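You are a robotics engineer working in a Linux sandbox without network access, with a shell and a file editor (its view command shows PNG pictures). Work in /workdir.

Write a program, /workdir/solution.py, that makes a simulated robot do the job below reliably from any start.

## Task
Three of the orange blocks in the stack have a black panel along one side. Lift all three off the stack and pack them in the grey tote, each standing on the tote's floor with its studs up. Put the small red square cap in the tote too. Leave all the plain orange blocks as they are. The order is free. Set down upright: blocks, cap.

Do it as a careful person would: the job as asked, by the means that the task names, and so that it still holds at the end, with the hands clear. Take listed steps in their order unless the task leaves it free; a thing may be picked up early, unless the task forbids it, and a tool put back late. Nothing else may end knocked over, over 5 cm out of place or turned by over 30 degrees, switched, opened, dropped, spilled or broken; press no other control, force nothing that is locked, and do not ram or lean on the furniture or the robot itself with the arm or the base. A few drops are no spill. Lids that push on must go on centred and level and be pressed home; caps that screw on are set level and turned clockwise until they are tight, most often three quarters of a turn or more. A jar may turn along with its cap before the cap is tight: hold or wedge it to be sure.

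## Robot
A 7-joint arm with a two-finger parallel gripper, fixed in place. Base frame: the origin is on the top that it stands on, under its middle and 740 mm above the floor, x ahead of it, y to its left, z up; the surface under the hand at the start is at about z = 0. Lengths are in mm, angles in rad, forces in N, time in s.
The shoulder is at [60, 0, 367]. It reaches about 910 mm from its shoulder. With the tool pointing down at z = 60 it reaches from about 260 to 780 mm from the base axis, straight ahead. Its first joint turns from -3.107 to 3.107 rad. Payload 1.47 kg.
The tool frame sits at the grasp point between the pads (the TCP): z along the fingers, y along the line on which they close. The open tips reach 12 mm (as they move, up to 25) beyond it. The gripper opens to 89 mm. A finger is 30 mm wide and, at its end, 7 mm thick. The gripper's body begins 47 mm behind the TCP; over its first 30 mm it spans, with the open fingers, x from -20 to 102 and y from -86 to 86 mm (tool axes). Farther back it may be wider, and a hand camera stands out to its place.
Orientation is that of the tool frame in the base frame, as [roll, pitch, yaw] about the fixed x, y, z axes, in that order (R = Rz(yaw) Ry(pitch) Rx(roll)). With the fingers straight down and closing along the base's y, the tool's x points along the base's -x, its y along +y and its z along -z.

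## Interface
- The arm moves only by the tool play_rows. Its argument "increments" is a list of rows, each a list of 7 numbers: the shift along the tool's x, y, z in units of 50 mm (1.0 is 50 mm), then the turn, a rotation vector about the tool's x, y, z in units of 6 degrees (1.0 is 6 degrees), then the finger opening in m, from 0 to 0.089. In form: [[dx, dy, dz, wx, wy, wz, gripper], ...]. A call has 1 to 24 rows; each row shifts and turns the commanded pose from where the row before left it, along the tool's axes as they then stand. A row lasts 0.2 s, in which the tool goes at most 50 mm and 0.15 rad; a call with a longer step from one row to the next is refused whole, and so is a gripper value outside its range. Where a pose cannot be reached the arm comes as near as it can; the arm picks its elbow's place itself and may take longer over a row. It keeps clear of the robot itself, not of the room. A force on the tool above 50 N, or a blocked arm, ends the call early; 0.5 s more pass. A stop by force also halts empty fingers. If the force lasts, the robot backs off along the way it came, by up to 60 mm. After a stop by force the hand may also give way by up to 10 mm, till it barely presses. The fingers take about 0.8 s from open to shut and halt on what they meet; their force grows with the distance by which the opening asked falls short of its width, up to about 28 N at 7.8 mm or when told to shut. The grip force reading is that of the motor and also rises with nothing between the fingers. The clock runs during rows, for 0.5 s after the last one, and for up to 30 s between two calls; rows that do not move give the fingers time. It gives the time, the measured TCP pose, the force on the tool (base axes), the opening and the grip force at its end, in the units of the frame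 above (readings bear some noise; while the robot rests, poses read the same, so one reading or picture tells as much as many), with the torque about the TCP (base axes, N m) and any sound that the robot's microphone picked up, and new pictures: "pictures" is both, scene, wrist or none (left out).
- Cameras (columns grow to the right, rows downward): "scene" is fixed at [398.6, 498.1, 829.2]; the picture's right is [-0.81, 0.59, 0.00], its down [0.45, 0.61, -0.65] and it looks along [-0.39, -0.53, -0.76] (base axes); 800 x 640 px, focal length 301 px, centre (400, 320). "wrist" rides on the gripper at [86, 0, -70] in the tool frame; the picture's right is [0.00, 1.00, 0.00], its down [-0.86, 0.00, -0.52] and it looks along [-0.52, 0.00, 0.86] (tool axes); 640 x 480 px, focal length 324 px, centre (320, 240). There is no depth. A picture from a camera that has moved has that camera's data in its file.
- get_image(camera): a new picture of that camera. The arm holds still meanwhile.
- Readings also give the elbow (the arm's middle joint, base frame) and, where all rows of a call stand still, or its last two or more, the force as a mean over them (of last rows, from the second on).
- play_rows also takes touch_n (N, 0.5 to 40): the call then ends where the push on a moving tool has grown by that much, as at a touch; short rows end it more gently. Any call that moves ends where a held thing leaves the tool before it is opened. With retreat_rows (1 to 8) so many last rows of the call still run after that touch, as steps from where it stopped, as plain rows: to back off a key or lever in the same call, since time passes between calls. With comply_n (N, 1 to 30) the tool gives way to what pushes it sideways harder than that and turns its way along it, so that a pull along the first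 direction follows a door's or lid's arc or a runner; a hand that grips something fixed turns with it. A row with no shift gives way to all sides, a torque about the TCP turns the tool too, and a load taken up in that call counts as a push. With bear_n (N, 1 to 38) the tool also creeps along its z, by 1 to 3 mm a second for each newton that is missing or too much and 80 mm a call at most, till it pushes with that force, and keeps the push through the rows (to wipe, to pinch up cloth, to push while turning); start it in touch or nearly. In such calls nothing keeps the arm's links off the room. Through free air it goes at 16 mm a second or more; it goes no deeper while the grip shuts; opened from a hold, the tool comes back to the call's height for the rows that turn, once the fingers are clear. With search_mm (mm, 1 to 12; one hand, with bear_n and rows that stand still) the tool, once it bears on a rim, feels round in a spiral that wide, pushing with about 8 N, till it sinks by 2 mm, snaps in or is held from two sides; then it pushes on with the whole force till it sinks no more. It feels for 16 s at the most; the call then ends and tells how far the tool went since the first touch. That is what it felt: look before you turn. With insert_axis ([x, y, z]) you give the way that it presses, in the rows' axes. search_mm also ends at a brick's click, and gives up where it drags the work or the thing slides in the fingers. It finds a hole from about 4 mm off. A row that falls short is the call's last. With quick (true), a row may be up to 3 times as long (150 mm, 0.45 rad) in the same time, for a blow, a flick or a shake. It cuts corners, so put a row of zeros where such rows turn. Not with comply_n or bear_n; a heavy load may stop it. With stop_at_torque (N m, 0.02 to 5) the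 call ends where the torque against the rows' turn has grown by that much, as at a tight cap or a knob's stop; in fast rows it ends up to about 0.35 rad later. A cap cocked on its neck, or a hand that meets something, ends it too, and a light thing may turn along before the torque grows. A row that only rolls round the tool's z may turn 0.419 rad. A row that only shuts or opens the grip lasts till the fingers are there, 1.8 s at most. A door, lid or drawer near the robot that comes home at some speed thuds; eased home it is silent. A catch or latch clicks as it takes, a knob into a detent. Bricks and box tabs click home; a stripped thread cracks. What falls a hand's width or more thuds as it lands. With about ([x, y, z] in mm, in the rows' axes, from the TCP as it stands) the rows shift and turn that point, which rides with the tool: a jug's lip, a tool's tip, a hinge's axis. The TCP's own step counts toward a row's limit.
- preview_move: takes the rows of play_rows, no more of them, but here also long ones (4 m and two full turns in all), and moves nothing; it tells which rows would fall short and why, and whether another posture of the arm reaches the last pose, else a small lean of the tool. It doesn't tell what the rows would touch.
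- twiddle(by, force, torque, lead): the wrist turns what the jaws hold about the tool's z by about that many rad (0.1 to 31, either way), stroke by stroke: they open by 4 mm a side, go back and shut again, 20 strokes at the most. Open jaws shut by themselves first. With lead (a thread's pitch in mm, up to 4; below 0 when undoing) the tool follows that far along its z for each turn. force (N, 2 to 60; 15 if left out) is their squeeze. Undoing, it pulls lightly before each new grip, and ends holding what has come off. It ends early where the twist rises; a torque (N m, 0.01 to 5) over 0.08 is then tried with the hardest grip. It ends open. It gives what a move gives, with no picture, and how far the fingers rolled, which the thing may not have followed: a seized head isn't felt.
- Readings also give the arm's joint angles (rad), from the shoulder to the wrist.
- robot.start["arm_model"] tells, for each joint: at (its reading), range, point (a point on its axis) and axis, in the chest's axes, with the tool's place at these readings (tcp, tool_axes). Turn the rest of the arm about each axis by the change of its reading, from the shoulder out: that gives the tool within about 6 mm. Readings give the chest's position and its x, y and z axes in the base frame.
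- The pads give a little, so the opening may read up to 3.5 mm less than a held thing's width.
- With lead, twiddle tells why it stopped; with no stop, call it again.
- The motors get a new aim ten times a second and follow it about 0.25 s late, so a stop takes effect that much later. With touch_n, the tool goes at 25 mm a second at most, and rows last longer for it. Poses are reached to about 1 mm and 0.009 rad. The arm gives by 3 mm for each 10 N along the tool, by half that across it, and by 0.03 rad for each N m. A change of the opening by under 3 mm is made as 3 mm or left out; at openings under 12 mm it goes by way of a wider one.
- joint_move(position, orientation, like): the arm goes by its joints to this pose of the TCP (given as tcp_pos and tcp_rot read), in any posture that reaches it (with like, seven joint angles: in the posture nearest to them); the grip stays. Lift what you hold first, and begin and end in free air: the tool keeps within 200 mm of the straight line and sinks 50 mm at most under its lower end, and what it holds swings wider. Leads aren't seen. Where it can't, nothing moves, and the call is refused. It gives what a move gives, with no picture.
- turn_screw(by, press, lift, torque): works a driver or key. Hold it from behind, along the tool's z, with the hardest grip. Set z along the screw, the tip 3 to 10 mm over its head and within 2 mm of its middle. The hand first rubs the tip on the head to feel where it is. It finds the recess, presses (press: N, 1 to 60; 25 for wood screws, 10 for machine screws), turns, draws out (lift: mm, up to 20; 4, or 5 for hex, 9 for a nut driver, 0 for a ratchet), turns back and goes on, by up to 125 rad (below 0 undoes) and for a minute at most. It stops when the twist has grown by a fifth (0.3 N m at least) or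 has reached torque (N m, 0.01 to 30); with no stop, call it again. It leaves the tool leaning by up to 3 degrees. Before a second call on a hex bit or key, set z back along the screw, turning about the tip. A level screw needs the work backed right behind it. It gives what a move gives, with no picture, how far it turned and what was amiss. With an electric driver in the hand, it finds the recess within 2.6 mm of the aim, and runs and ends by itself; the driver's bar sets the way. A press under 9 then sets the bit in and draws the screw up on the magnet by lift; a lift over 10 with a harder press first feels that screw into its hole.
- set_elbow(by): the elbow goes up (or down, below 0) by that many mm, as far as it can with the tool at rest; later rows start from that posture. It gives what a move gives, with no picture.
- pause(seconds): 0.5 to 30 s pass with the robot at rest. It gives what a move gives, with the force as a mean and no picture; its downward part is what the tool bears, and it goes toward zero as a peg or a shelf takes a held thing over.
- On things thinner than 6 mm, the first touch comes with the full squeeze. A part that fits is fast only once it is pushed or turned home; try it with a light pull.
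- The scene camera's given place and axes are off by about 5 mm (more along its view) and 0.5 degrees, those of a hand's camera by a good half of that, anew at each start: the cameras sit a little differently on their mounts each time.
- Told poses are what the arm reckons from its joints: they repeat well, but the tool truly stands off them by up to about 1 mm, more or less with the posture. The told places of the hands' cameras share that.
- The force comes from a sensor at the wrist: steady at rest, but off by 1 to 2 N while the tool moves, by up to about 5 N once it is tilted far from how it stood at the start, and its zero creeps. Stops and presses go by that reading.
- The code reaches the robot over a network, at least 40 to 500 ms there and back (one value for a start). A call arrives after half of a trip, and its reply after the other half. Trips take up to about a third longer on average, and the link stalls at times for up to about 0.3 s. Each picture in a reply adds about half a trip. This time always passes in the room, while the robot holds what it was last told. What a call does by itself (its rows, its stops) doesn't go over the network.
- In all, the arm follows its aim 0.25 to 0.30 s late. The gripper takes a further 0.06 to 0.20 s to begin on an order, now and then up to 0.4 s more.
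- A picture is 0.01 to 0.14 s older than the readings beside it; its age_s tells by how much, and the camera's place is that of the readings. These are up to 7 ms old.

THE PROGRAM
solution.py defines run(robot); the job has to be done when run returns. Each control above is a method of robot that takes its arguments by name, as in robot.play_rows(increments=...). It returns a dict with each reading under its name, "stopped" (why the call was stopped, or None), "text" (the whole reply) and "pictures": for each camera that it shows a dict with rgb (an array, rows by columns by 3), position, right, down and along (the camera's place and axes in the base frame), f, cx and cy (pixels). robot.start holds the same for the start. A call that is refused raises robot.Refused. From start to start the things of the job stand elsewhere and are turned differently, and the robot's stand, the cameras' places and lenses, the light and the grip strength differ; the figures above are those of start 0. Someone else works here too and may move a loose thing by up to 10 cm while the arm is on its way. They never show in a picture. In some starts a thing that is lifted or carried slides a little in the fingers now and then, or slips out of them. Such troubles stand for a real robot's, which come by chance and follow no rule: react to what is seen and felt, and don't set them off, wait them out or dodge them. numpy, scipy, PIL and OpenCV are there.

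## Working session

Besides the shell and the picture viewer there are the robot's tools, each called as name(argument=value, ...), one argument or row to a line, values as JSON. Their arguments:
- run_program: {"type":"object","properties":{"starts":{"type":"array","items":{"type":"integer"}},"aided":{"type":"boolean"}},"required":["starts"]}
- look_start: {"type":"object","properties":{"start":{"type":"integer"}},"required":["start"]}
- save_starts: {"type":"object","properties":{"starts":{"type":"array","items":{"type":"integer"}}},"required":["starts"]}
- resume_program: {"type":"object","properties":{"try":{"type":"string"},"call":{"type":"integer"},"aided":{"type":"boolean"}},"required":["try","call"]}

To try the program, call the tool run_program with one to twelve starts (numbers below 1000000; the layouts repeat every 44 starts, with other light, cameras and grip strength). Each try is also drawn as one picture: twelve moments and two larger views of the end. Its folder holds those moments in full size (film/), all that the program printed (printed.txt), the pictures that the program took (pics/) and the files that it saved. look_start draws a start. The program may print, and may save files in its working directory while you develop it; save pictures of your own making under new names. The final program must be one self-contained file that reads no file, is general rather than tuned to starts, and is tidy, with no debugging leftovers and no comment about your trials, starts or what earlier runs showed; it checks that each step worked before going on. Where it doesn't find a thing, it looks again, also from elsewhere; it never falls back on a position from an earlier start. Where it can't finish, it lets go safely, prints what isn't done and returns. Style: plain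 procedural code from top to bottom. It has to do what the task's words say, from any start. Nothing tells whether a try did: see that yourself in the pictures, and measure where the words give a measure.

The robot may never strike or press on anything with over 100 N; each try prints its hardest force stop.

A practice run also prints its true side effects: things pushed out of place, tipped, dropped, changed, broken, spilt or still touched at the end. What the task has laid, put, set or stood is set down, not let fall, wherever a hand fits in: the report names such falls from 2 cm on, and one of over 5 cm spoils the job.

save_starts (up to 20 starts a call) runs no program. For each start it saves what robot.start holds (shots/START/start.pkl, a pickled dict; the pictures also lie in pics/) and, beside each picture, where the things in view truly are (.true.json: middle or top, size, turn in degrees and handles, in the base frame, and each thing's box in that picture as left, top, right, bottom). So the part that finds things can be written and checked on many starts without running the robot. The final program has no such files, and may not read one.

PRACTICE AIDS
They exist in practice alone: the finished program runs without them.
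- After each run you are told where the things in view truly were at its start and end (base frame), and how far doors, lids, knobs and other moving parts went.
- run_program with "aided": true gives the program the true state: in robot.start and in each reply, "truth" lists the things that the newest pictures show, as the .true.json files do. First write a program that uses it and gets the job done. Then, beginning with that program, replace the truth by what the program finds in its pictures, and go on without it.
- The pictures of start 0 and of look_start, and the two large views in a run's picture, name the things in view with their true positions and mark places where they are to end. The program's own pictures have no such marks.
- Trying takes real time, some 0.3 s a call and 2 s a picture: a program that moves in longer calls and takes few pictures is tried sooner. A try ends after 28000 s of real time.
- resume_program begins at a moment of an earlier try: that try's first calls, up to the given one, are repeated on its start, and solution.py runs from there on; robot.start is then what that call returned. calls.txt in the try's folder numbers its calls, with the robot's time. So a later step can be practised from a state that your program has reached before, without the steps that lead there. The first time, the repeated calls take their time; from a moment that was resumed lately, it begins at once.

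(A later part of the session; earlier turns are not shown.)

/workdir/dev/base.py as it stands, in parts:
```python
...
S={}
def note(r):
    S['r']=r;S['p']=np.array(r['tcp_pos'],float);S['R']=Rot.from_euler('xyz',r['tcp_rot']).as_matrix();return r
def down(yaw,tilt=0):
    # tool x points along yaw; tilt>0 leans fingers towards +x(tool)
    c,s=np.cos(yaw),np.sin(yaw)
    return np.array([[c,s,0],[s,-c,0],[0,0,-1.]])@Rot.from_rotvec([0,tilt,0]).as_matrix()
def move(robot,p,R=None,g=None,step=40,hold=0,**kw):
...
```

View /tmp/a.png

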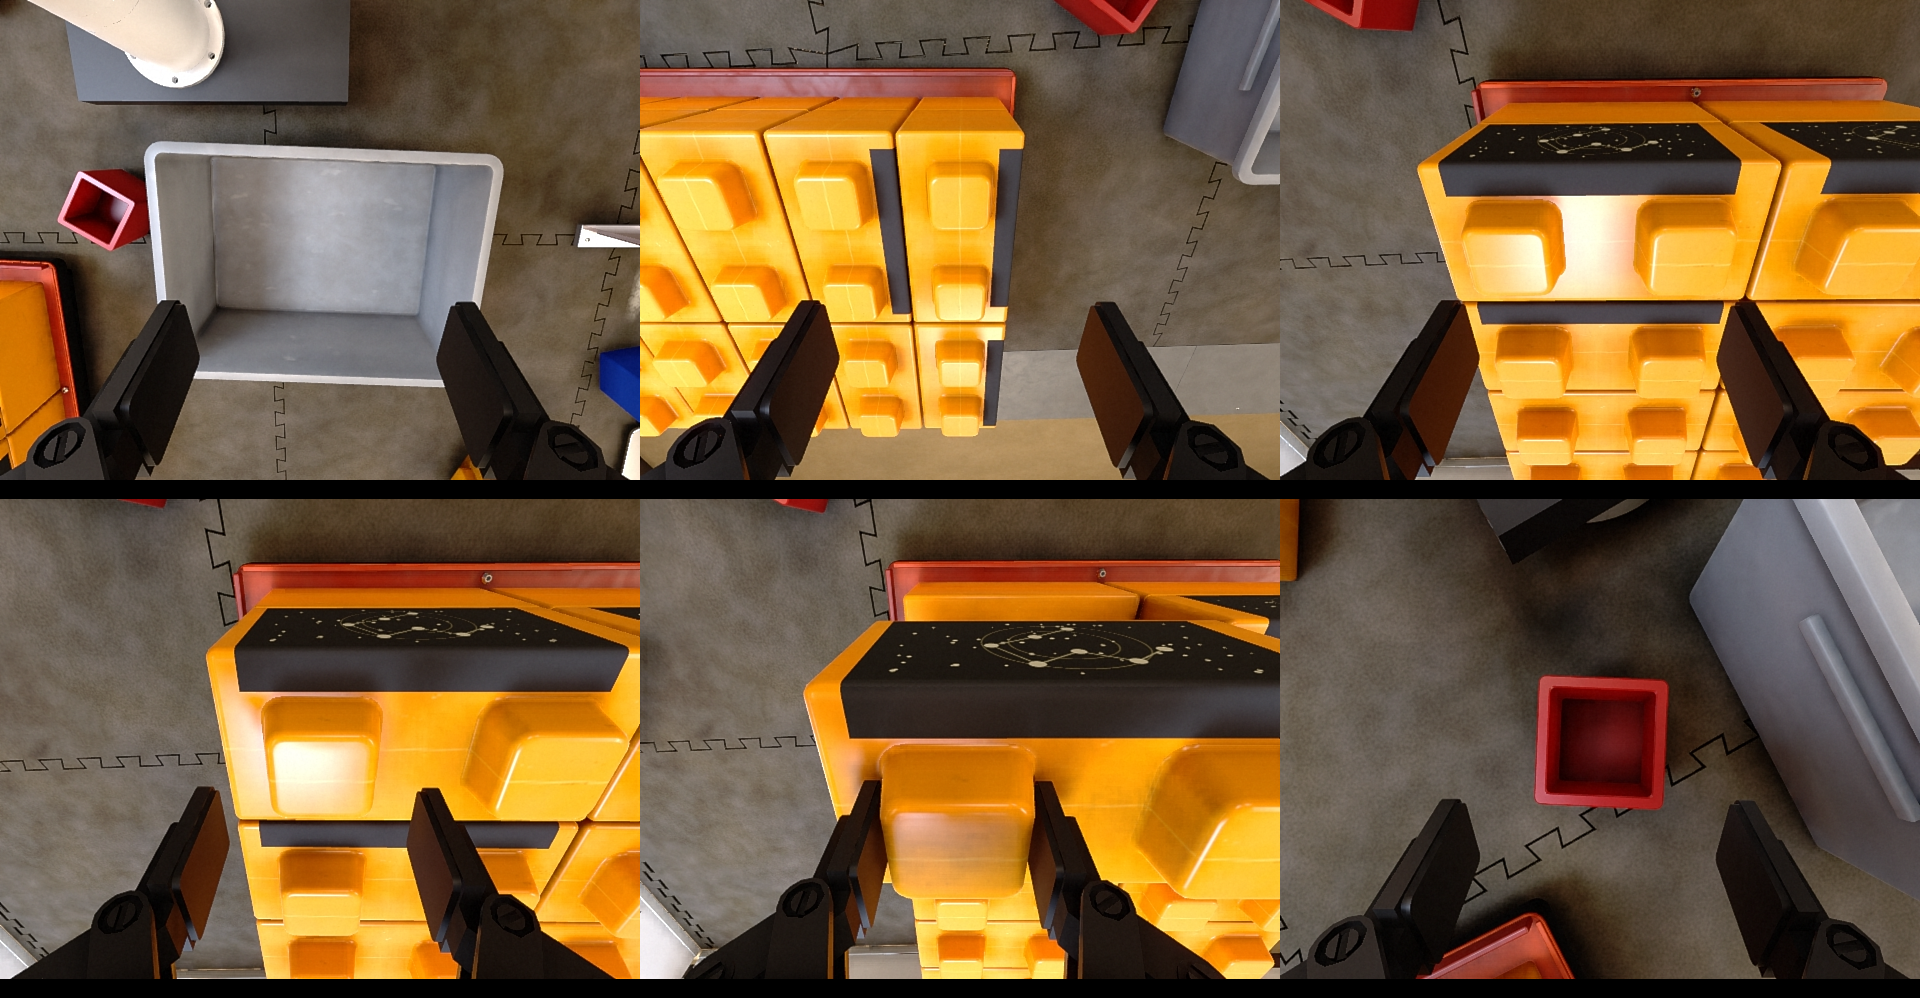

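View /tmp/b.png

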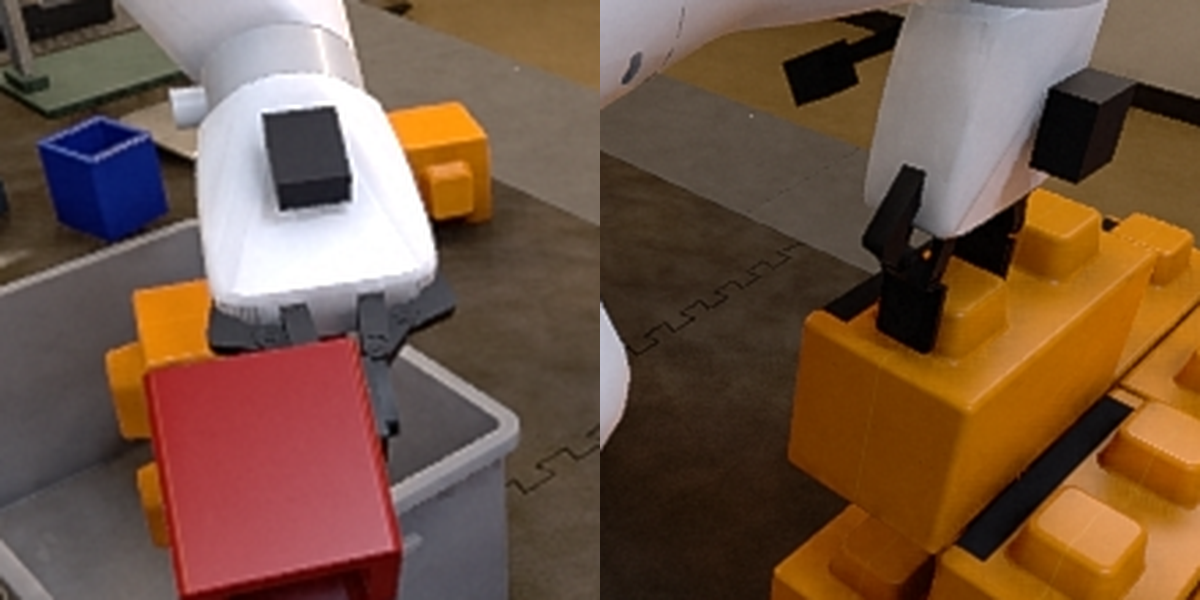

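```bash
cd /workdir/runs/003_start2/pics; python3 -c "
from PIL import Image
W=Image.new('RGB',(1200,600))
W.paste(Image.open('029_scene.png').crop((260,290,370,400)).resize((600,600),Image.LANCZOS).point(lambda v:255*(v/255)**.6),(0,0))
W.paste(Image.open('024_wrist.png').crop((245,170,395,320)).resize((600,600),Image.LANCZOS).point(lambda v:255*(v/255)**.6),(600,0))
W.save('/tmp/b.png')"; cat 024_wrist.json; cat ../calls.txt | head -5
```

```text
{"position": [281.3, -137.4, 306.8], "right": [0.4965, 0.868, -0.0041], "down": [0.868, -0.4964, 0.0066], "along": [0.0036, -0.0068, -1.0], "f": 323.8, "cx": 320.0, "cy": 240.0, "age_s": 0.035}1 2.2 s play_rows
2 5.9 s play_rows
3 9.1 s play_rows
4 10.2 s play_rows
5 11.9 s play_rows
```

View /tmp/b.png

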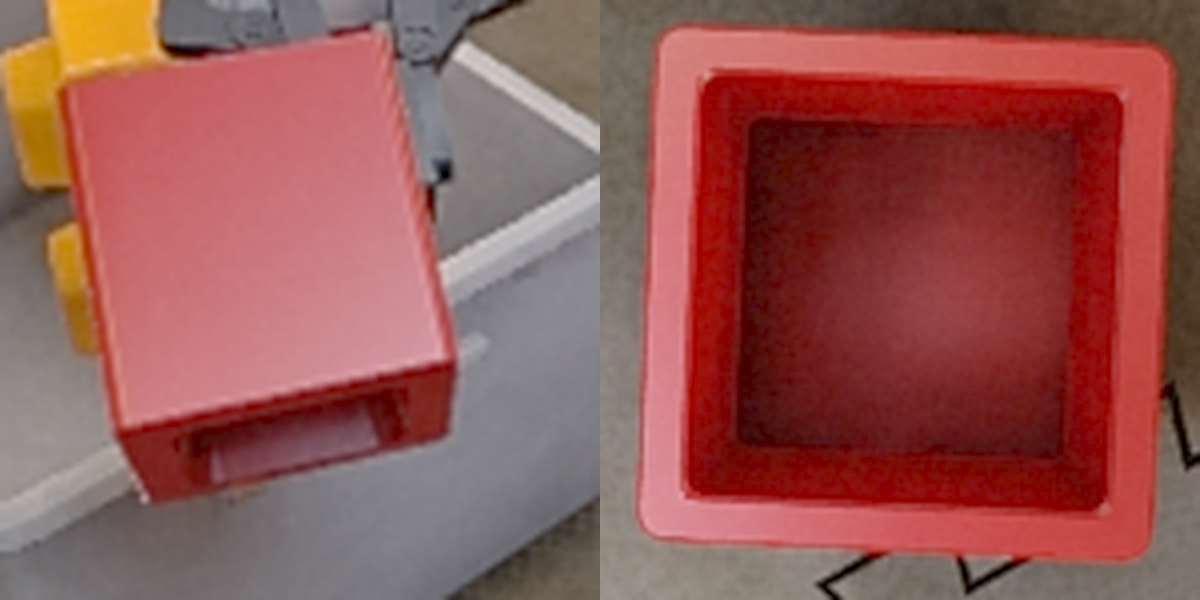

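```bash
cd /workdir; cat > dev/u.py <<'E'
import json,numpy as np,cv2
from PIL import Image
def load(p):
    d=json.load(open(p+'.json'));d={k:(np.array(v) if isinstance(v,list) else v) for k,v in d.items()};d['rgb']=np.array(Image.open(p+'.png').convert('RGB'));return d
def proj(c,P):
    d=np.asarray(P,float)-c['position'];z=d@c['along']
    return np.stack([c['cx']+c['f']*(d@c['right'])/z,c['cy']+c['f']*(d@c['down'])/z],-1)-.5
def ortho(c,o,yaw,z,hx,hy,s):
    X,Y=np.meshgrid(np.arange(-hx*s,hx*s)/s,np.arange(-hy*s,hy*s)/s);a=np.radians(yaw)
    P=np.stack([o[0]+X*np.cos(a)-Y*np.sin(a),o[1]+X*np.sin(a)+Y*np.cos(a),z+0*X],-1);uv=proj(c,P).astype('f4')
    return cv2.remap(c['rgb'],uv[...,0],uv[...,1],cv2.INTER_CUBIC)
def grid(im,hx,hy,s,st):
    im=im.copy()
    for x in range(-(hx//st)*st,hx,st):
        for y in range(-(hy//st)*st,hy,st):cv2.circle(im,(int((x+hx)*s),int((y+hy)*s)),2 if x%50==0 and y%50==0 else 1,(0,255,255) if x%50==0 and y%50==0 else (0,0,255),-1)
    return im
E
python3 -c "
import sys;sys.path.insert(0,'dev')
from u import *
c=load('runs/003_start2/pics/001_wrist')
a=grid(ortho(c,[347,181],-92,180,220,170,2),220,170,2,10);b=grid(ortho(c,[347,181],-92,4,220,170,2),220,170,2,10)
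c=load('runs/003_start2/pics/003_wrist')
d=grid(ortho(c,[502,-323],-3,260.6,110,85,4),110,85,4,10);e=grid(ortho(c,[502,-323],-3,286,110,85,4),110,85,4,10)
Image.fromarray(np.vstack([np.hstack([a,b]),np.hstack([d,e])])).save('/tmp/a.png')
"
```

```text
(no output)
```

View /tmp/a.png

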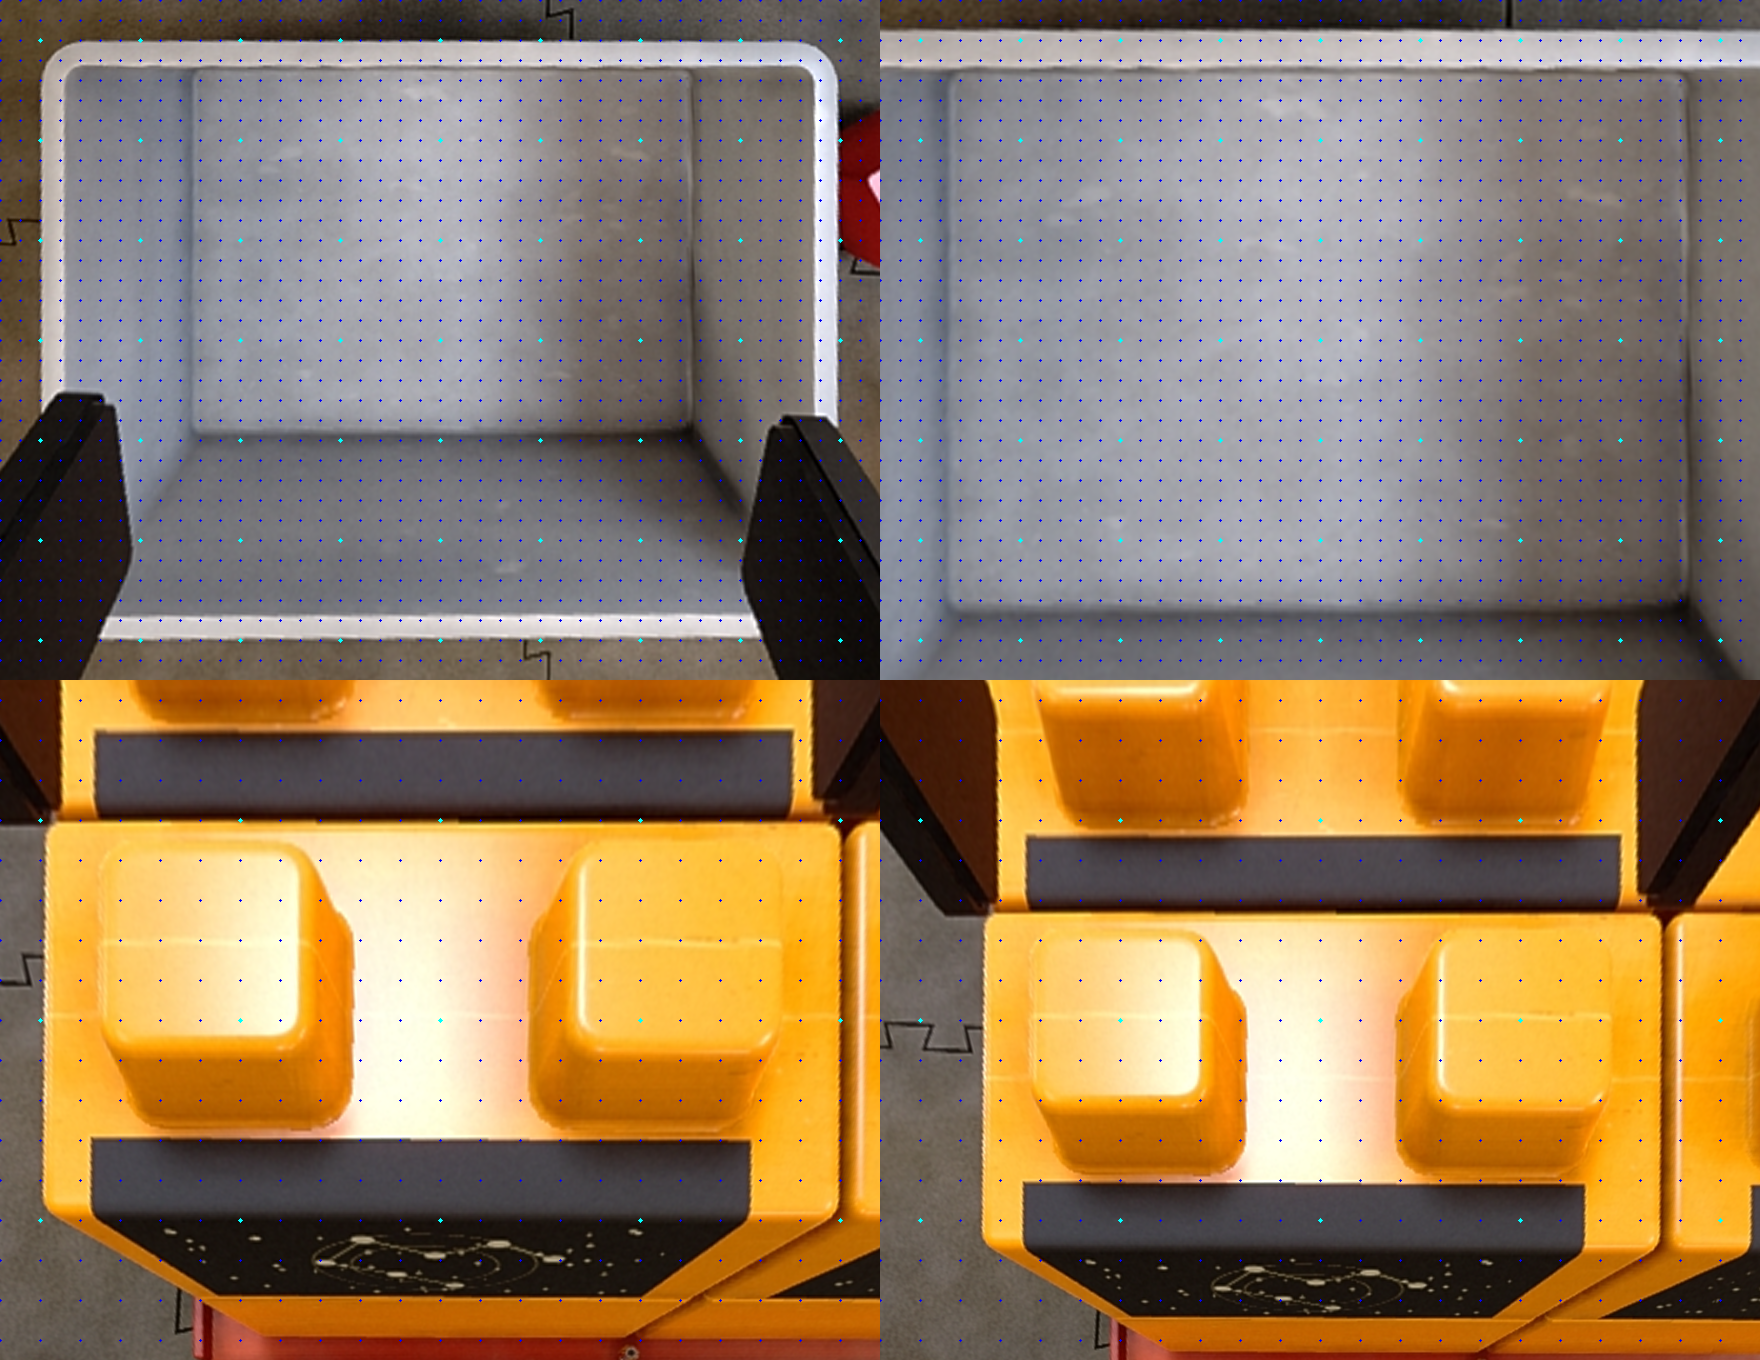

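```bash
cd /workdir
cat >> dev/base.py <<'E'
SH=np.array([60,0,367.])
def ik(p,R):
    z=R[:,2];F=np.asarray(p,float)-247*z-SH
    a=F*[1,1,0];a=a/np.linalg.norm(a);U,L=297.7,351.2
    for _ in range(30):
        n=a-(a@z)*z;n/=np.linalg.norm(n);W=F-76*n
        r=np.hypot(*W[:2]);d=np.linalg.norm(W);e=np.array([W[0]/r,W[1]/r,0]);dd=min(d,648)
        el=np.arctan2(W[2],r);up=el+np.arccos((U*U+dd*dd-L*L)/(2*U*dd));fo=el-np.arccos((L*L+dd*dd-U*U)/(2*L*dd))-.2225
        a=e*np.cos(fo)+np.array([0,0,np.sin(fo)])
    q1=np.arctan2(e[1],e[0]);q2=np.pi/2-up-.1773;q4=q2+fo+np.pi/2+.4507
    s=np.array([-e[1],e[0],0]);k=np.cross(a,z);k/=np.linalg.norm(k)
    q5=np.arctan2(np.cross(s,k)@a,s@k);q6=np.arccos(a@z);q7=np.arctan2(np.cross(n,R[:,0])@z,n@R[:,0])
    return np.array([q1,q2,0,q4,q5,q6,q7]),d
def jm(robot,p,R):
    q,d=ik(p,R);q[6]=np.clip(q[6],-3,3);t0=S['r']['clock']
    r=note(robot.joint_move(position=[float(x) for x in p],orientation=[float(x) for x in Rot.from_matrix(R).as_euler('xyz')],like=[float(x) for x in q]))
    print('jm',np.round(p,1),S['p'],'d',round(d),q.round(3),r['joint angles'],r['stopped'],'dt',round(r['clock']-t0,1))
    return r
E
cat dev/base.py > solution.py; cat >> solution.py <<'E'
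def run(robot):
    note(robot.start);S['g']=72
    T=robot.start['truth']
    B=[t for t in T if t['name']=='star block']
    def tr(r,b):
        t=min([t for t in r['truth'] if t['name']=='star block'],key=lambda t:np.linalg.norm(np.array(t['centre'][:2])-b['centre'][:2]));print('   TRUTH',t['centre'],t['yaw'],t['tilt'],t['foot_top_z'])
    for b,dy,tilt,up in [(B[1],180,0,1.5),(B[1],180,0,12),(B[0],180,38,1.5),(B[1],-90,0,1.5),(B[2],-90,20,1.5),(B[0],-90,38,1.5)]:
        print('CASE',dy,tilt,up)
        a=np.radians(b['yaw']);u=np.array([-np.sin(a),np.cos(a),0]);t=np.radians(tilt)
        base=np.array(b['centre'][:2]+[260.6])+50.5*u
        R=down(a+np.radians(dy),t)
        p=base+[0,0,15*np.sin(t)+up]-22*R[:,2]+down(a+np.radians(dy))[:,0]*10*np.sin(t)
        jm(robot,p+[0,0,45],R)
        move(robot,p,R,g=72,step=10,touch_n=5)
        move(robot,p,R,g=0,hold=3)
        r=move(robot,p+[0,0,36],R,step=10,hold=12,pictures='both');tr(r,b)
        move(robot,p+[0,0,-2],R,step=5,touch_n=8)
        r=move(robot,S['p'],R,g=72,hold=3,pictures='wrist');tr(r,b)
        move(robot,p+[0,0,50],R)
    c=robot.start['pictures']['scene'];P=c['position']+c['along']*330
    print(P)
    jm(robot,[300,-400,450],down(-1))
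    move(robot,S['p'],g=62,hold=3)
    e=np.array([P[0]-60,P[1]]);az=np.arctan2(e[1],e[0])
    R=down(az,1.3)
    for k in range(3):
        Rk=R@Rot.from_rotvec([0,0,k*1.5]).as_matrix()
        jm(robot,P+R[:,2]*60,Rk);move(robot,S['p'],hold=1,pictures='both')
E
```

```text
(no output)
```

run_program(
  starts=[4],
  aided=true,
)

```text
start 4: the program crashed; ended at 65 s after 29 calls; force stops 0; side effects: none; picture: runs/004_start4/film.png
truly, at the start (base frame, mm): star block middle [657.0, -583.0, 222.0], turned 87.0 degrees; crate top [360.0, -136.0, 4.0], turned -114.0 degrees; star block middle [452.0, -573.0, 222.0], turned 87.0 degrees; star block middle [448.0, -676.0, 222.0], turned 87.0 degrees; cap marker middle [1.0, -354.0, 47.0], turned 8.0 degrees; block middle [-137.0, -624.0, 64.0], turned 148.0 degrees
truly, at the end (base frame, mm): star block middle [660.0, -584.0, 222.0], turned 87.0 degrees; star block middle [449.0, -573.0, 222.0], turned 88.0 degrees; star block middle [448.0, -676.0, 222.0], turned 87.0 degrees; cap marker middle [1.0, -354.0, 47.0], turned 8.0 degrees; block middle [451.0, -572.0, 121.0], turned 87.0 degrees; block middle [443.0, -779.0, 222.0], turned 87.0 degrees; block middle [448.0, -676.0, 121.0], turned 87.0 degrees; block middle [653.0, -686.0, 222.0], turned 87.0 degrees; block middle [443.0, -779.0, 121.0], turned 87.0 degrees; block middle [438.0, -882.0, 222.0], turned 87.0 degrees; block middle [648.0, -789.0, 222.0], turned 87.0 degrees; block middle [438.0, -882.0, 121.0], turned 87.0 degrees; block middle [643.0, -892.0, 222.0], turned 87.0 degrees; block middle [433.0, -985.0, 222.0], turned 87.0 degrees
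gap 72.5 0.1 q [-0.473, 1.054, -0.565, 0.709, -0.051, 1.035, 0.976] None t 47.7
CASE -90 0 1.5
jm [ 401.6 -570.4  329.1] [ 401.4 -570.1  329.5] d 625 [-1.031  0.755  0.     2.644  0.     1.439 -0.979] [-1.018, 0.756, -0.026, 0.948, 0.019, 1.44, -0.988] None dt 3.1
move [ 401.6 -570.4  284.1] -> [ 401.3 -570.2  283.4] err [0.09 0.   0.09] F [0.0, -0.1, -0.1] T [0.01, 0.01, 0.0] gap 72.5 0.0 q [-1.014, 0.75, -0.03, 1.087, 0.021, 1.306, -0.988] None t 53.3
move [ 401.6 -570.4  284.1] -> [ 402.2 -570.5  285.3] err [-0.02  0.   -0.02] F [0.1, 0.1, 2.5] T [0.01, 0.02, 0.02] gap 53.2 27.5 q [-1.014, 0.75, -0.028, 1.082, 0.021, 1.309, -0.988] None t 55.3
move [ 401.6 -570.4  320.1] -> [ 401.  -570.2  318.9] err [-0.02 -0.11 -0.02] F [0.0, 0.0, -2.0] T [0.01, 0.09, 0.0] gap 53.2 27.8 q [-1.014, 0.749, -0.031, 0.988, 0.019, 1.405, -0.988] None t 59.2
   TRUTH [448.0, -572.0, 256.0] 88.0 0 [192.0, 319.0]
move [ 401.6 -570.4  282.1] -> [ 402.  -571.1  285.5] err [-0.09  0.11 -0.02] F [0.4, -0.5, 2.7] T [0.1, 0.13, 0.02] gap 53.2 27.8 q [-1.012, 0.75, -0.031, 1.08, 0.023, 1.309, -0.99] None t 61.7
move [ 402.  -571.1  285.5] -> [ 402.5 -569.9  282.2] err [-0.09  0.11 -0.02] F [-0.1, 0.1, -0.1] T [-0.01, -0.01, 0.01] gap 72.5 0.0 q [-1.012, 0.749, -0.031, 1.093, 0.023, 1.299, -0.988] None t 63.6
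   TRUTH [449.0, -573.0, 222.0] 88.0 0 [159.0, 286.0]
move [ 401.6 -570.4  334.1] -> [ 400.8 -570.8  334.2] err [ 0.09 -0.11 -0.02] F [0.1, -0.4, -0.1] T [0.05, 0.03, 0.01] gap 72.5 0.0 q [-1.016, 0.761, -0.033, 0.923, 0.023, 1.459, -0.99] None t 65.0
CASE -90 20 1.5
Traceback (most recent call last):
  File "solution.py", line 63, in run
    jm(robot,p+[0,0,45],R)
    ~~^^^^^^^^^^^^^^^^^^^^
  File "solution.py", line 48, in jm
    r=note(robot.joint_move(position=[float(x) for x in p],orientation=[float(x) for x in Rot.from_matrix(R).as_euler('xyz')],like=[float(x) for x in q]))
           ~~~~~~~~~~~~~~~~^^^^^^^^^^^^^^^^^^^^^^^^^^^^^^^^^^^^^^^^^^^^^^^^^^^^^^^^^^^^^^^^^^^^^^^^^^^^^^^^^^^^^^^^^^^^^^^^^^^^^^^^^^^^^^^^^^^^^^^^^^^^^^
Refused: it found no way there; nothing moved
```

```bash
cd /workdir; head -30 runs/004_start4/printed.txt | sed -e 's/ q \[[^]]*\]//' | cut -c1-230
```

```text
CASE 180 0 1.5
jm [ 401.6 -570.4  329.1] [ 402.4 -570.1  329.3] d 625 [-1.031  0.755  0.     2.644  0.     1.439  0.592] [-1.012, 0.756, -0.035, 0.948, 0.024, 1.438, 0.581] None dt 1.9
move [ 401.6 -570.4  284.1] -> [ 400.4 -570.9  283.9] err [-0.09 -0.11  0.22] F [0.2, -0.2, -0.2] T [0.03, 0.03, -0.01] gap 72.0 0.1 None t 4.4
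move [ 401.6 -570.4  284.1] -> [ 401.8 -570.   284.5] err [-0.09  0.   -0.24] F [0.0, 0.3, -0.1] T [-0.03, 0.05, 0.0] gap 53.2 27.8 None t 6.5
move [ 401.6 -570.4  320.1] -> [ 401.2 -570.1  319.4] err [0.09 0.   0.39] F [0.0, -0.1, -2.2] T [0.01, 0.09, 0.01] gap 53.2 28.0 None t 10.4
   TRUTH [452.0, -573.0, 257.0] 87.0 0 [193.0, 321.0]
move [ 401.6 -570.4  282.1] -> [ 401.4 -570.5  284.3] err [-0.09  0.   -0.12] F [-0.8, 0.7, 2.5] T [0.06, 0.11, 0.01] gap 53.2 27.4 None t 12.8
move [ 401.4 -570.5  284.3] -> [ 401.2 -570.1  282.3] err [-0.09  0.   -0.12] F [0.1, -0.2, 0.1] T [0.03, 0.03, 0.01] gap 71.5 0.1 None t 14.8
   TRUTH [452.0, -573.0, 222.0] 87.0 0 [159.0, 286.0]
move [ 401.6 -570.4  334.1] -> [ 401.2 -570.9  334. ] err [-0.09  0.   -0.12] F [0.3, 0.1, -0.6] T [-0.03, 0.06, 0.01] gap 71.5 0.1 None t 16.0
CASE 180 0 12
jm [ 401.6 -570.4  339.6] [ 401.6 -570.2  339.5] d 628 [-1.031  0.763  0.     2.687 -0.     1.474  0.592] [-1.004, 0.763, -0.054, 0.908, 0.035, 1.473, 0.576] None dt 0.9
move [ 401.6 -570.4  294.6] -> [ 401.5 -570.1  294.4] err [-0.09  0.   -0.12] F [-0.1, 0.1, -0.1] T [-0.01, 0.0, 0.01] gap 71.5 0.1 None t 19.4
move [ 401.6 -570.4  294.6] -> [ 401.1 -570.9  295.8] err [0.32 0.12 0.28] F [0.4, -0.7, 2.3] T [0.05, 0.01, 0.02] gap 49.9 27.0 None t 21.4
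move [ 401.6 -570.4  330.6] -> [ 402.1 -570.   329.3] err [-0.02  0.   -0.07] F [0.1, -0.1, -1.9] T [0.0, 0.12, -0.01] gap 49.9 27.7 None t 25.3
   TRUTH [452.0, -571.0, 255.0] 88.0 0 [191.0, 320.0]
move [ 401.6 -570.4  292.6] -> [ 401.5 -570.6  295.7] err [ 0.32  0.06 -0.18] F [-0.6, 0.6, 2.4] T [0.02, 0.0, -0.03] gap 49.9 27.2 None t 27.8
move [ 401.5 -570.6  295.7] -> [ 401.4 -570.2  292.8] err [-0.49 -0.    0.22] F [0.1, -0.2, 0.1] T [0.03, 0.02, 0.01] gap 72.5 0.0 None t 29.7
   TRUTH [452.0, -572.0, 222.0] 87.0 0 [159.0, 286.0]
move [ 401.6 -570.4  344.6] -> [ 401.3 -570.5  344.4] err [0.02 0.   0.16] F [-0.2, 0.0, -0.6] T [0.0, -0.01, 0.0] gap 72.5 0.0 None t 30.9
CASE 180 38 1.5
jm [ 607.  -573.   333.7] [ 606.4 -573.9  333.9] d 642 [-0.678  1.007  0.     2.89  -0.599  1.086  1.137] [-0.471, 1.052, -0.565, 0.726, -0.049, 1.019, 0.974] None dt 2.3
move [ 607.  -573.   288.7] -> [ 607.1 -572.4  288.7] err [-0.09 -0.01 -0.14] F [-0.1, 0.2, 0.1] T [-0.01, 0.01, 0.03] gap 72.5 0.0 None t 35.7
move [ 607.  -573.   288.7] -> [ 606.9 -572.8  289.1] err [-0.09 -0.01 -0.14] F [-0.2, 0.0, 0.3] T [0.0, 0.0, 0.04] gap 53.2 28.0 None t 38.5
move [ 607.  -573.   324.7] -> [ 607.  -572.2  323.3] err [ 0.1  -0.13 -0.01] F [-0.1, 0.4, -1.8] T [-0.02, 0.09, 0.02] gap 53.2 27.7 None t 42.4
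   TRUTH [658.0, -582.0, 257.0] 87.0 0 [193.0, 321.0]
move [ 607.  -573.   286.7] -> [ 607.5 -573.9  289. ] err [ 0.05 -0.01 -0.1 ] F [0.4, 0.5, 0.9] T [-0.04, 0.21, 0.01] gap 53.2 28.3 None t 44.9
move [ 607.5 -573.9  289. ] -> [ 607.4 -573.9  287.1] err [ 0.05 -0.01 -0.1 ] F [0.0, 0.3, -0.3] T [-0.05, 0.02, 0.01] gap 72.5 0.1 None t 46.4
   TRUTH [660.0, -584.0, 222.0] 87.0 0 [159.0, 286.0]
move [ 607.  -573.   338.7] -> [ 606.5 -573.1  338.8] err [-0.22  0.1   0.4 ] F [0.0, 0.2, -0.2] T [-0.04, 0.02, 0.01] gap 72.5 0.1 None t 47.7
```

```bash
cd /workdir; sed -i 's/q4=q2+fo+np.pi\/2+.4507/q4=np.pi\/2-q2-fo/' dev/base.py solution.py; sed -i 's/in \[(B\[1\],180,0,1.5).*/in [(B[1],-90,20,1.5),(B[0],-90,38,1.5)]:/' solution.py; python3 - <<'E'
s=open('/workdir/solution.py').read()
s=s.replace("    e=np.array([P[0]-60","    jm(robot,[380,-200,600],down(-1.9,1.3));move(robot,S['p'],hold=1,pictures='both')\n    jm(robot,[380,-100,550],down(2.6,1.0));move(robot,S['p'],hold=1,pictures='both')\n    jm(robot,[300,-400,450],down(-1))\n    e=np.array([P[0]-60")
open('/workdir/solution.py','w').write(s)
E
```

```text
(no output)
```

run_program(
  starts=[4],
  aided=true,
)

```text
start 4: the program crashed; ended at 44 s after 19 calls; force stops 0; side effects: none; picture: runs/005_start4/film.png
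truly, at the start (base frame, mm): star block middle [657.0, -583.0, 222.0], turned 87.0 degrees; crate top [360.0, -136.0, 4.0], turned -114.0 degrees; star block middle [452.0, -573.0, 222.0], turned 87.0 degrees; star block middle [448.0, -676.0, 222.0], turned 87.0 degrees; cap marker middle [1.0, -354.0, 47.0], turned 8.0 degrees; block middle [-137.0, -624.0, 64.0], turned 148.0 degrees
truly, at the end (base frame, mm): star block middle [657.0, -583.0, 222.0], turned 87.0 degrees; crate top [360.0, -136.0, 4.0], turned -114.0 degrees; star block middle [450.0, -574.0, 222.0], turned 88.0 degrees; star block middle [448.0, -676.0, 222.0], turned 87.0 degrees; cap marker middle [1.0, -354.0, 47.0], turned 8.0 degrees
0.037, 0.81, 0.571, 1.0, -1.115] None t 30.3
   TRUTH [656.0, -582.0, 257.0] 88.0 2 [190.0, 324.0]
move [ 599.2 -580.   286.7] -> [ 599.5 -579.7  288.4] err [-0.02  0.1  -0.24] F [-0.6, -0.5, 1.9] T [0.18, -0.01, 0.07] gap 53.5 28.2 q [-0.96, 0.969, 0.052, 0.899, 0.59, 0.913, -1.173] None t 32.8
move [ 599.5 -579.7  288.4] -> [ 599.7 -579.8  286.4] err [-0.33  0.1   0.16] F [-0.7, -0.3, -0.2] T [0.03, -0.08, 0.01] gap 71.5 0.0 q [-0.958, 0.963, 0.051, 0.913, 0.593, 0.899, -1.169] None t 34.3
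   TRUTH [657.0, -583.0, 222.0] 87.0 0 [159.0, 286.0]
move [ 599.2 -580.   338.7] -> [ 599.  -579.5  339.3] err [ 0.07 -0.53  0.03] F [-0.4, -0.5, -0.2] T [0.07, -0.04, 0.04] gap 71.5 0.1 q [-0.956, 0.969, 0.033, 0.757, 0.548, 1.044, -1.084] None t 35.5
[ 243.202 -534.916  519.587]
jm [ 300 -400  450] [ 299.6 -399.9  450.5] d 511 [-1.03  -0.039  0.     1.732  0.     1.449 -0.03 ] [-0.96, -0.042, -0.072, 1.735, 0.0, 1.447, -0.028] None dt 2.1
move [ 299.6 -399.9  450.5] -> [ 299.7 -400.1  450.4] err [ 0.   -0.17 -0.11] F [0.0, 0.1, -0.2] T [-0.01, 0.0, 0.01] gap 61.6 0.1 q [-0.96, -0.038, -0.07, 1.73, 0.0, 1.45, -0.03] None t 39.3
jm [ 380 -200  600] [ 380.2 -199.8  600. ] d 459 [ 0.132 -0.249  0.     1.976 -1.205  1.962  1.864] [0.108, -0.253, 0.019, 1.977, -1.201, 1.953, 1.864] None dt 3.0
move [ 380.2 -199.8  600. ] -> [ 380.1 -200.   600.1] err [-0.01 -0.   -0.11] F [-0.3, 0.8, -0.1] T [-0.05, 0.01, 0.1] gap 61.6 0.1 q [0.108, -0.251, 0.019, 1.977, -1.201, 1.953, 1.861] None t 43.4
Traceback (most recent call last):
  File "solution.py", line 75, in run
    jm(robot,[380,-100,550],down(2.6,1.0));move(robot,S['p'],hold=1,pictures='both')
    ~~^^^^^^^^^^^^^^^^^^^^^^^^^^^^^^^^^^^^
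  File "solution.py", line 48, in jm
    r=note(robot.joint_move(position=[float(x) for x in p],orientation=[float(x) for x in Rot.from_matrix(R).as_euler('xyz')],like=[float(x) for x in q]))
           ~~~~~~~~~~~~~~~~^^^^^^^^^^^^^^^^^^^^^^^^^^^^^^^^^^^^^^^^^^^^^^^^^^^^^^^^^^^^^^^^^^^^^^^^^^^^^^^^^^^^^^^^^^^^^^^^^^^^^^^^^^^^^^^^^^^^^^^^^^^^^^
Refused: it found no way there; nothing moved
```

```bash
cd /workdir; head -15 runs/005_start4/printed.txt | sed -e 's/ q \[[^]]*\]//' | cut -c1-200; cat dev/base.py > solution.py; cat >> solution.py <<'E'
def run(robot):
    note(robot.start);S['g']=62
    c=robot.start['pictures']['scene'];P=c['position']+c['along']*330
    move(robot,S['p'],g=62,hold=3)
    jm(robot,[300,-400,450],down(-1))
    e=np.array([P[0]-60,P[1]]);az=np.arctan2(e[1],e[0])
    z=-c['down'] if c['down']@[e[0],e[1],0]<0 else c['down']
    y=c['along'];R=np.array([np.cross(y,z),y,z]).T
    for k in (0,1):
      for sg in (1,-1):
        Rk=R@Rot.from_rotvec([0,0,sg*k*np.pi/2]).as_matrix()
        if Rk[2,0]<-.5:continue
        jm(robot,P+R[:,2]*70,Rk);move(robot,S['p'],hold=1,pictures='scene');print(S['p'].tolist(),S['R'].tolist());pickle.dump(S['r'],open(f'h{k}.pkl','wb'));break
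E
```

```text
CASE -90 20 1.5
jm [ 397.5 -570.1  332.9] [ 398.1 -570.3  332.5] d 577 [-1.131  0.54   0.     1.354  0.345  1.102 -1.214] [-1.129, 0.541, -0.002, 1.354, 0.347, 1.1, -1.215] None dt 3.9
move [ 397.5 -570.1  287.9] -> [ 396.6 -570.1  288.2] err [-0.07  0.11  0.09] F [-0.3, -0.1, 0.1] T [0.02, -0.02, 0.01] gap 72.0 0.0 None t 6.4
move [ 397.5 -570.1  287.9] -> [ 397.3 -570.1  288.6] err [ 0.16 -0.29 -0.02] F [-0.2, -0.3, 0.0] T [0.03, -0.04, -0.01] gap 53.2 27.9 None t 8.5
move [ 397.5 -570.1  323.9] -> [ 397.7 -569.9  323.3] err [-0.01  0.11 -0.07] F [0.4, -0.2, -2.1] T [0.04, -0.01, 0.01] gap 53.2 27.6 None t 12.4
   TRUTH [449.0, -573.0, 252.0] 87.0 5 [180.0, 324.0]
move [ 397.5 -570.1  285.9] -> [ 396.9 -570.7  288.7] err [ 0.12  0.17 -0.07] F [-0.9, 0.7, 3.2] T [0.17, -0.01, 0.05] gap 53.2 27.6 None t 14.9
move [ 396.9 -570.7  288.7] -> [ 397.5 -570.4  285.7] err [ 0.12  0.17 -0.07] F [-0.2, 0.0, -0.1] T [-0.01, -0.01, 0.0] gap 72.0 0.0 None t 16.8
   TRUTH [451.0, -574.0, 222.0] 87.0 0 [159.0, 286.0]
move [ 397.5 -570.1  337.9] -> [ 397.3 -569.7  338.3] err [-0.41 -0.52  0.25] F [0.0, -0.5, -0.3] T [0.07, 0.0, 0.02] gap 72.5 0.0 None t 18.0
CASE -90 38 1.5
jm [ 599.2 -580.   333.7] [ 598.3 -580.9  333.5] d 637 [-0.943  0.958  0.     0.792  0.596  1.022 -1.113] [-0.956, 0.96, 0.026, 0.789, 0.571, 1.019, -1.101] None dt 2.3
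move [ 599.2 -580.   288.7] -> [ 600.  -578.5  288.2] err [-0.13  0.1  -0.24] F [-0.8, -0.4, 0.1] T [0.05, -0.06, 0.03] gap 72.5 0.1 None t 23.6
move [ 599.2 -580.   288.7] -> [ 598.9 -580.7  288.2] err [ 0.22  0.1  -0.02] F [-0.3, -0.5, -0.2] T [0.06, -0.06, 0.01] gap 53.5 27.7 None t 25.6
move [ 599.2 -580.   324.7] -> [ 599.6 -579.8  325.4] err [ 0.22 -0.01 -0.02] F [0.0, -0.3, -2.2] T [0.04, 0.01, 0.0] gap 53.5 27.3 None t 30.3
```

run_program(
  starts=[4],
)

```text
start 4: the program ran to its end; ended at 17 s after 6 calls; force stops 0; side effects: none; picture: runs/006_start4/film.png
truly, at the start (base frame, mm): star block middle [657.0, -583.0, 222.0], turned 87.0 degrees; crate top [360.0, -136.0, 4.0], turned -114.0 degrees; star block middle [452.0, -573.0, 222.0], turned 87.0 degrees; star block middle [448.0, -676.0, 222.0], turned 87.0 degrees; cap marker middle [1.0, -354.0, 47.0], turned 8.0 degrees; block middle [-137.0, -624.0, 64.0], turned 148.0 degrees
truly, at the end (base frame, mm): star block middle [657.0, -583.0, 222.0], turned 87.0 degrees; star block middle [452.0, -573.0, 222.0], turned 87.0 degrees; star block middle [448.0, -676.0, 222.0], turned 87.0 degrees; cap marker middle [1.0, -354.0, 47.0], turned 8.0 degrees; block middle [443.0, -779.0, 222.0], turned 87.0 degrees; block middle [453.0, -573.0, 121.0], turned 87.0 degrees; block middle [448.0, -676.0, 121.0], turned 87.0 degrees; block middle [438.0, -882.0, 222.0], turned 87.0 degrees
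move [  49.6 -464.7  389.7] -> [  49.4 -464.7  389.7] err [ 0.    0.11 -0.  ] F [0.2, 0.0, -0.1] T [0.0, 0.03, 0.0] gap 61.9 0.1 q [-1.602, -0.047, 0.009, 1.913, 0.0, 1.276, 1.548] None t 1.8
jm [ 300 -400  450] [ 300.5 -400.1  449.7] d 511 [-1.03  -0.039  0.     1.732  0.     1.449 -0.03 ] [-1.225, -0.037, 0.192, 1.73, 0.003, 1.449, -0.033] None dt 2.7
jm [ 230.3 -599.2  495. ] [ 229.8 -599.   494.8] d 452 [-1.198 -0.027  0.     2.007 -1.553  0.531 -2.94 ] [-1.201, -0.026, 0.002, 2.007, -1.545, 0.529, -2.946] None dt 4.1
move [ 229.8 -599.   494.8] -> [ 229.8 -599.1  494.7] err [0.   0.11 0.04] F [-0.6, 0.4, 0.1] T [-0.01, -0.02, 0.11] gap 61.9 0.1 q [-1.201, -0.026, 0.002, 2.005, -1.545, 0.529, -2.946] None t 9.7
[229.8, -599.1, 494.7] [[-0.9799467037409393, 0.07261977997227105, -0.18555545096829257], [0.19924973734637852, 0.3477745718308038, -0.9161617702978552], [-0.001999998666666933, -0.9347615817654681, -0.35527001739613967]]
jm [ 230.3 -599.2  495. ] [ 230.3 -599.   494.5] d 452 [-1.198 -0.027  0.     2.007 -1.553  0.531  1.772] [-1.096, -0.026, -0.101, 2.007, -1.555, 0.529, 1.773] None dt 6.2
move [ 230.3 -599.   494.5] -> [ 230.6 -598.9  494.7] err [ 0.05 -0.   -0.04] F [-0.2, 0.6, 0.1] T [-0.01, 0.0, 0.06] gap 61.9 0.0 q [-1.096, -0.026, -0.101, 2.007, -1.555, 0.529, 1.772] None t 17.0
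[230.6, -598.9, 494.7] [[-0.06829237041666184, -0.9811156059849644, -0.18096496853156296], [-0.34539690180079874, 0.19342213976754863, -0.9183076042776475], [0.9359685530878069, -0.00020866360248555926, -0.35208354703140854]]
```

```bash
cd /workdir; python3 -c "
import sys,pickle;sys.path.insert(0,'dev')
from u import *
from scipy.spatial.transform import Rotation as Rot
o=[]
for k in (0,1):
    r=pickle.load(open(f'runs/006_start4/h{k}.pkl','rb'));c=dict(r['pictures']['scene']);R=Rot.from_euler('xyz',r['tcp_rot']).as_matrix();p=np.array(r['tcp_pos'])
    M=R[:,[0,2,1]] if k==0 else R[:,[1,2,0]]
    c['position']=M.T@(c['position']-p)
    for a in ('right','down','along'):c[a]=M.T@c[a]
    c['rgb']=(255*(c['rgb']/255)**.6).astype('u1')
    o.append(grid(ortho(c,[0,-100],0,0,130,140,3),130,140,3,10))
Image.fromarray(np.hstack(o)).save('/tmp/a.png')
"
```

```text
(no output)
```

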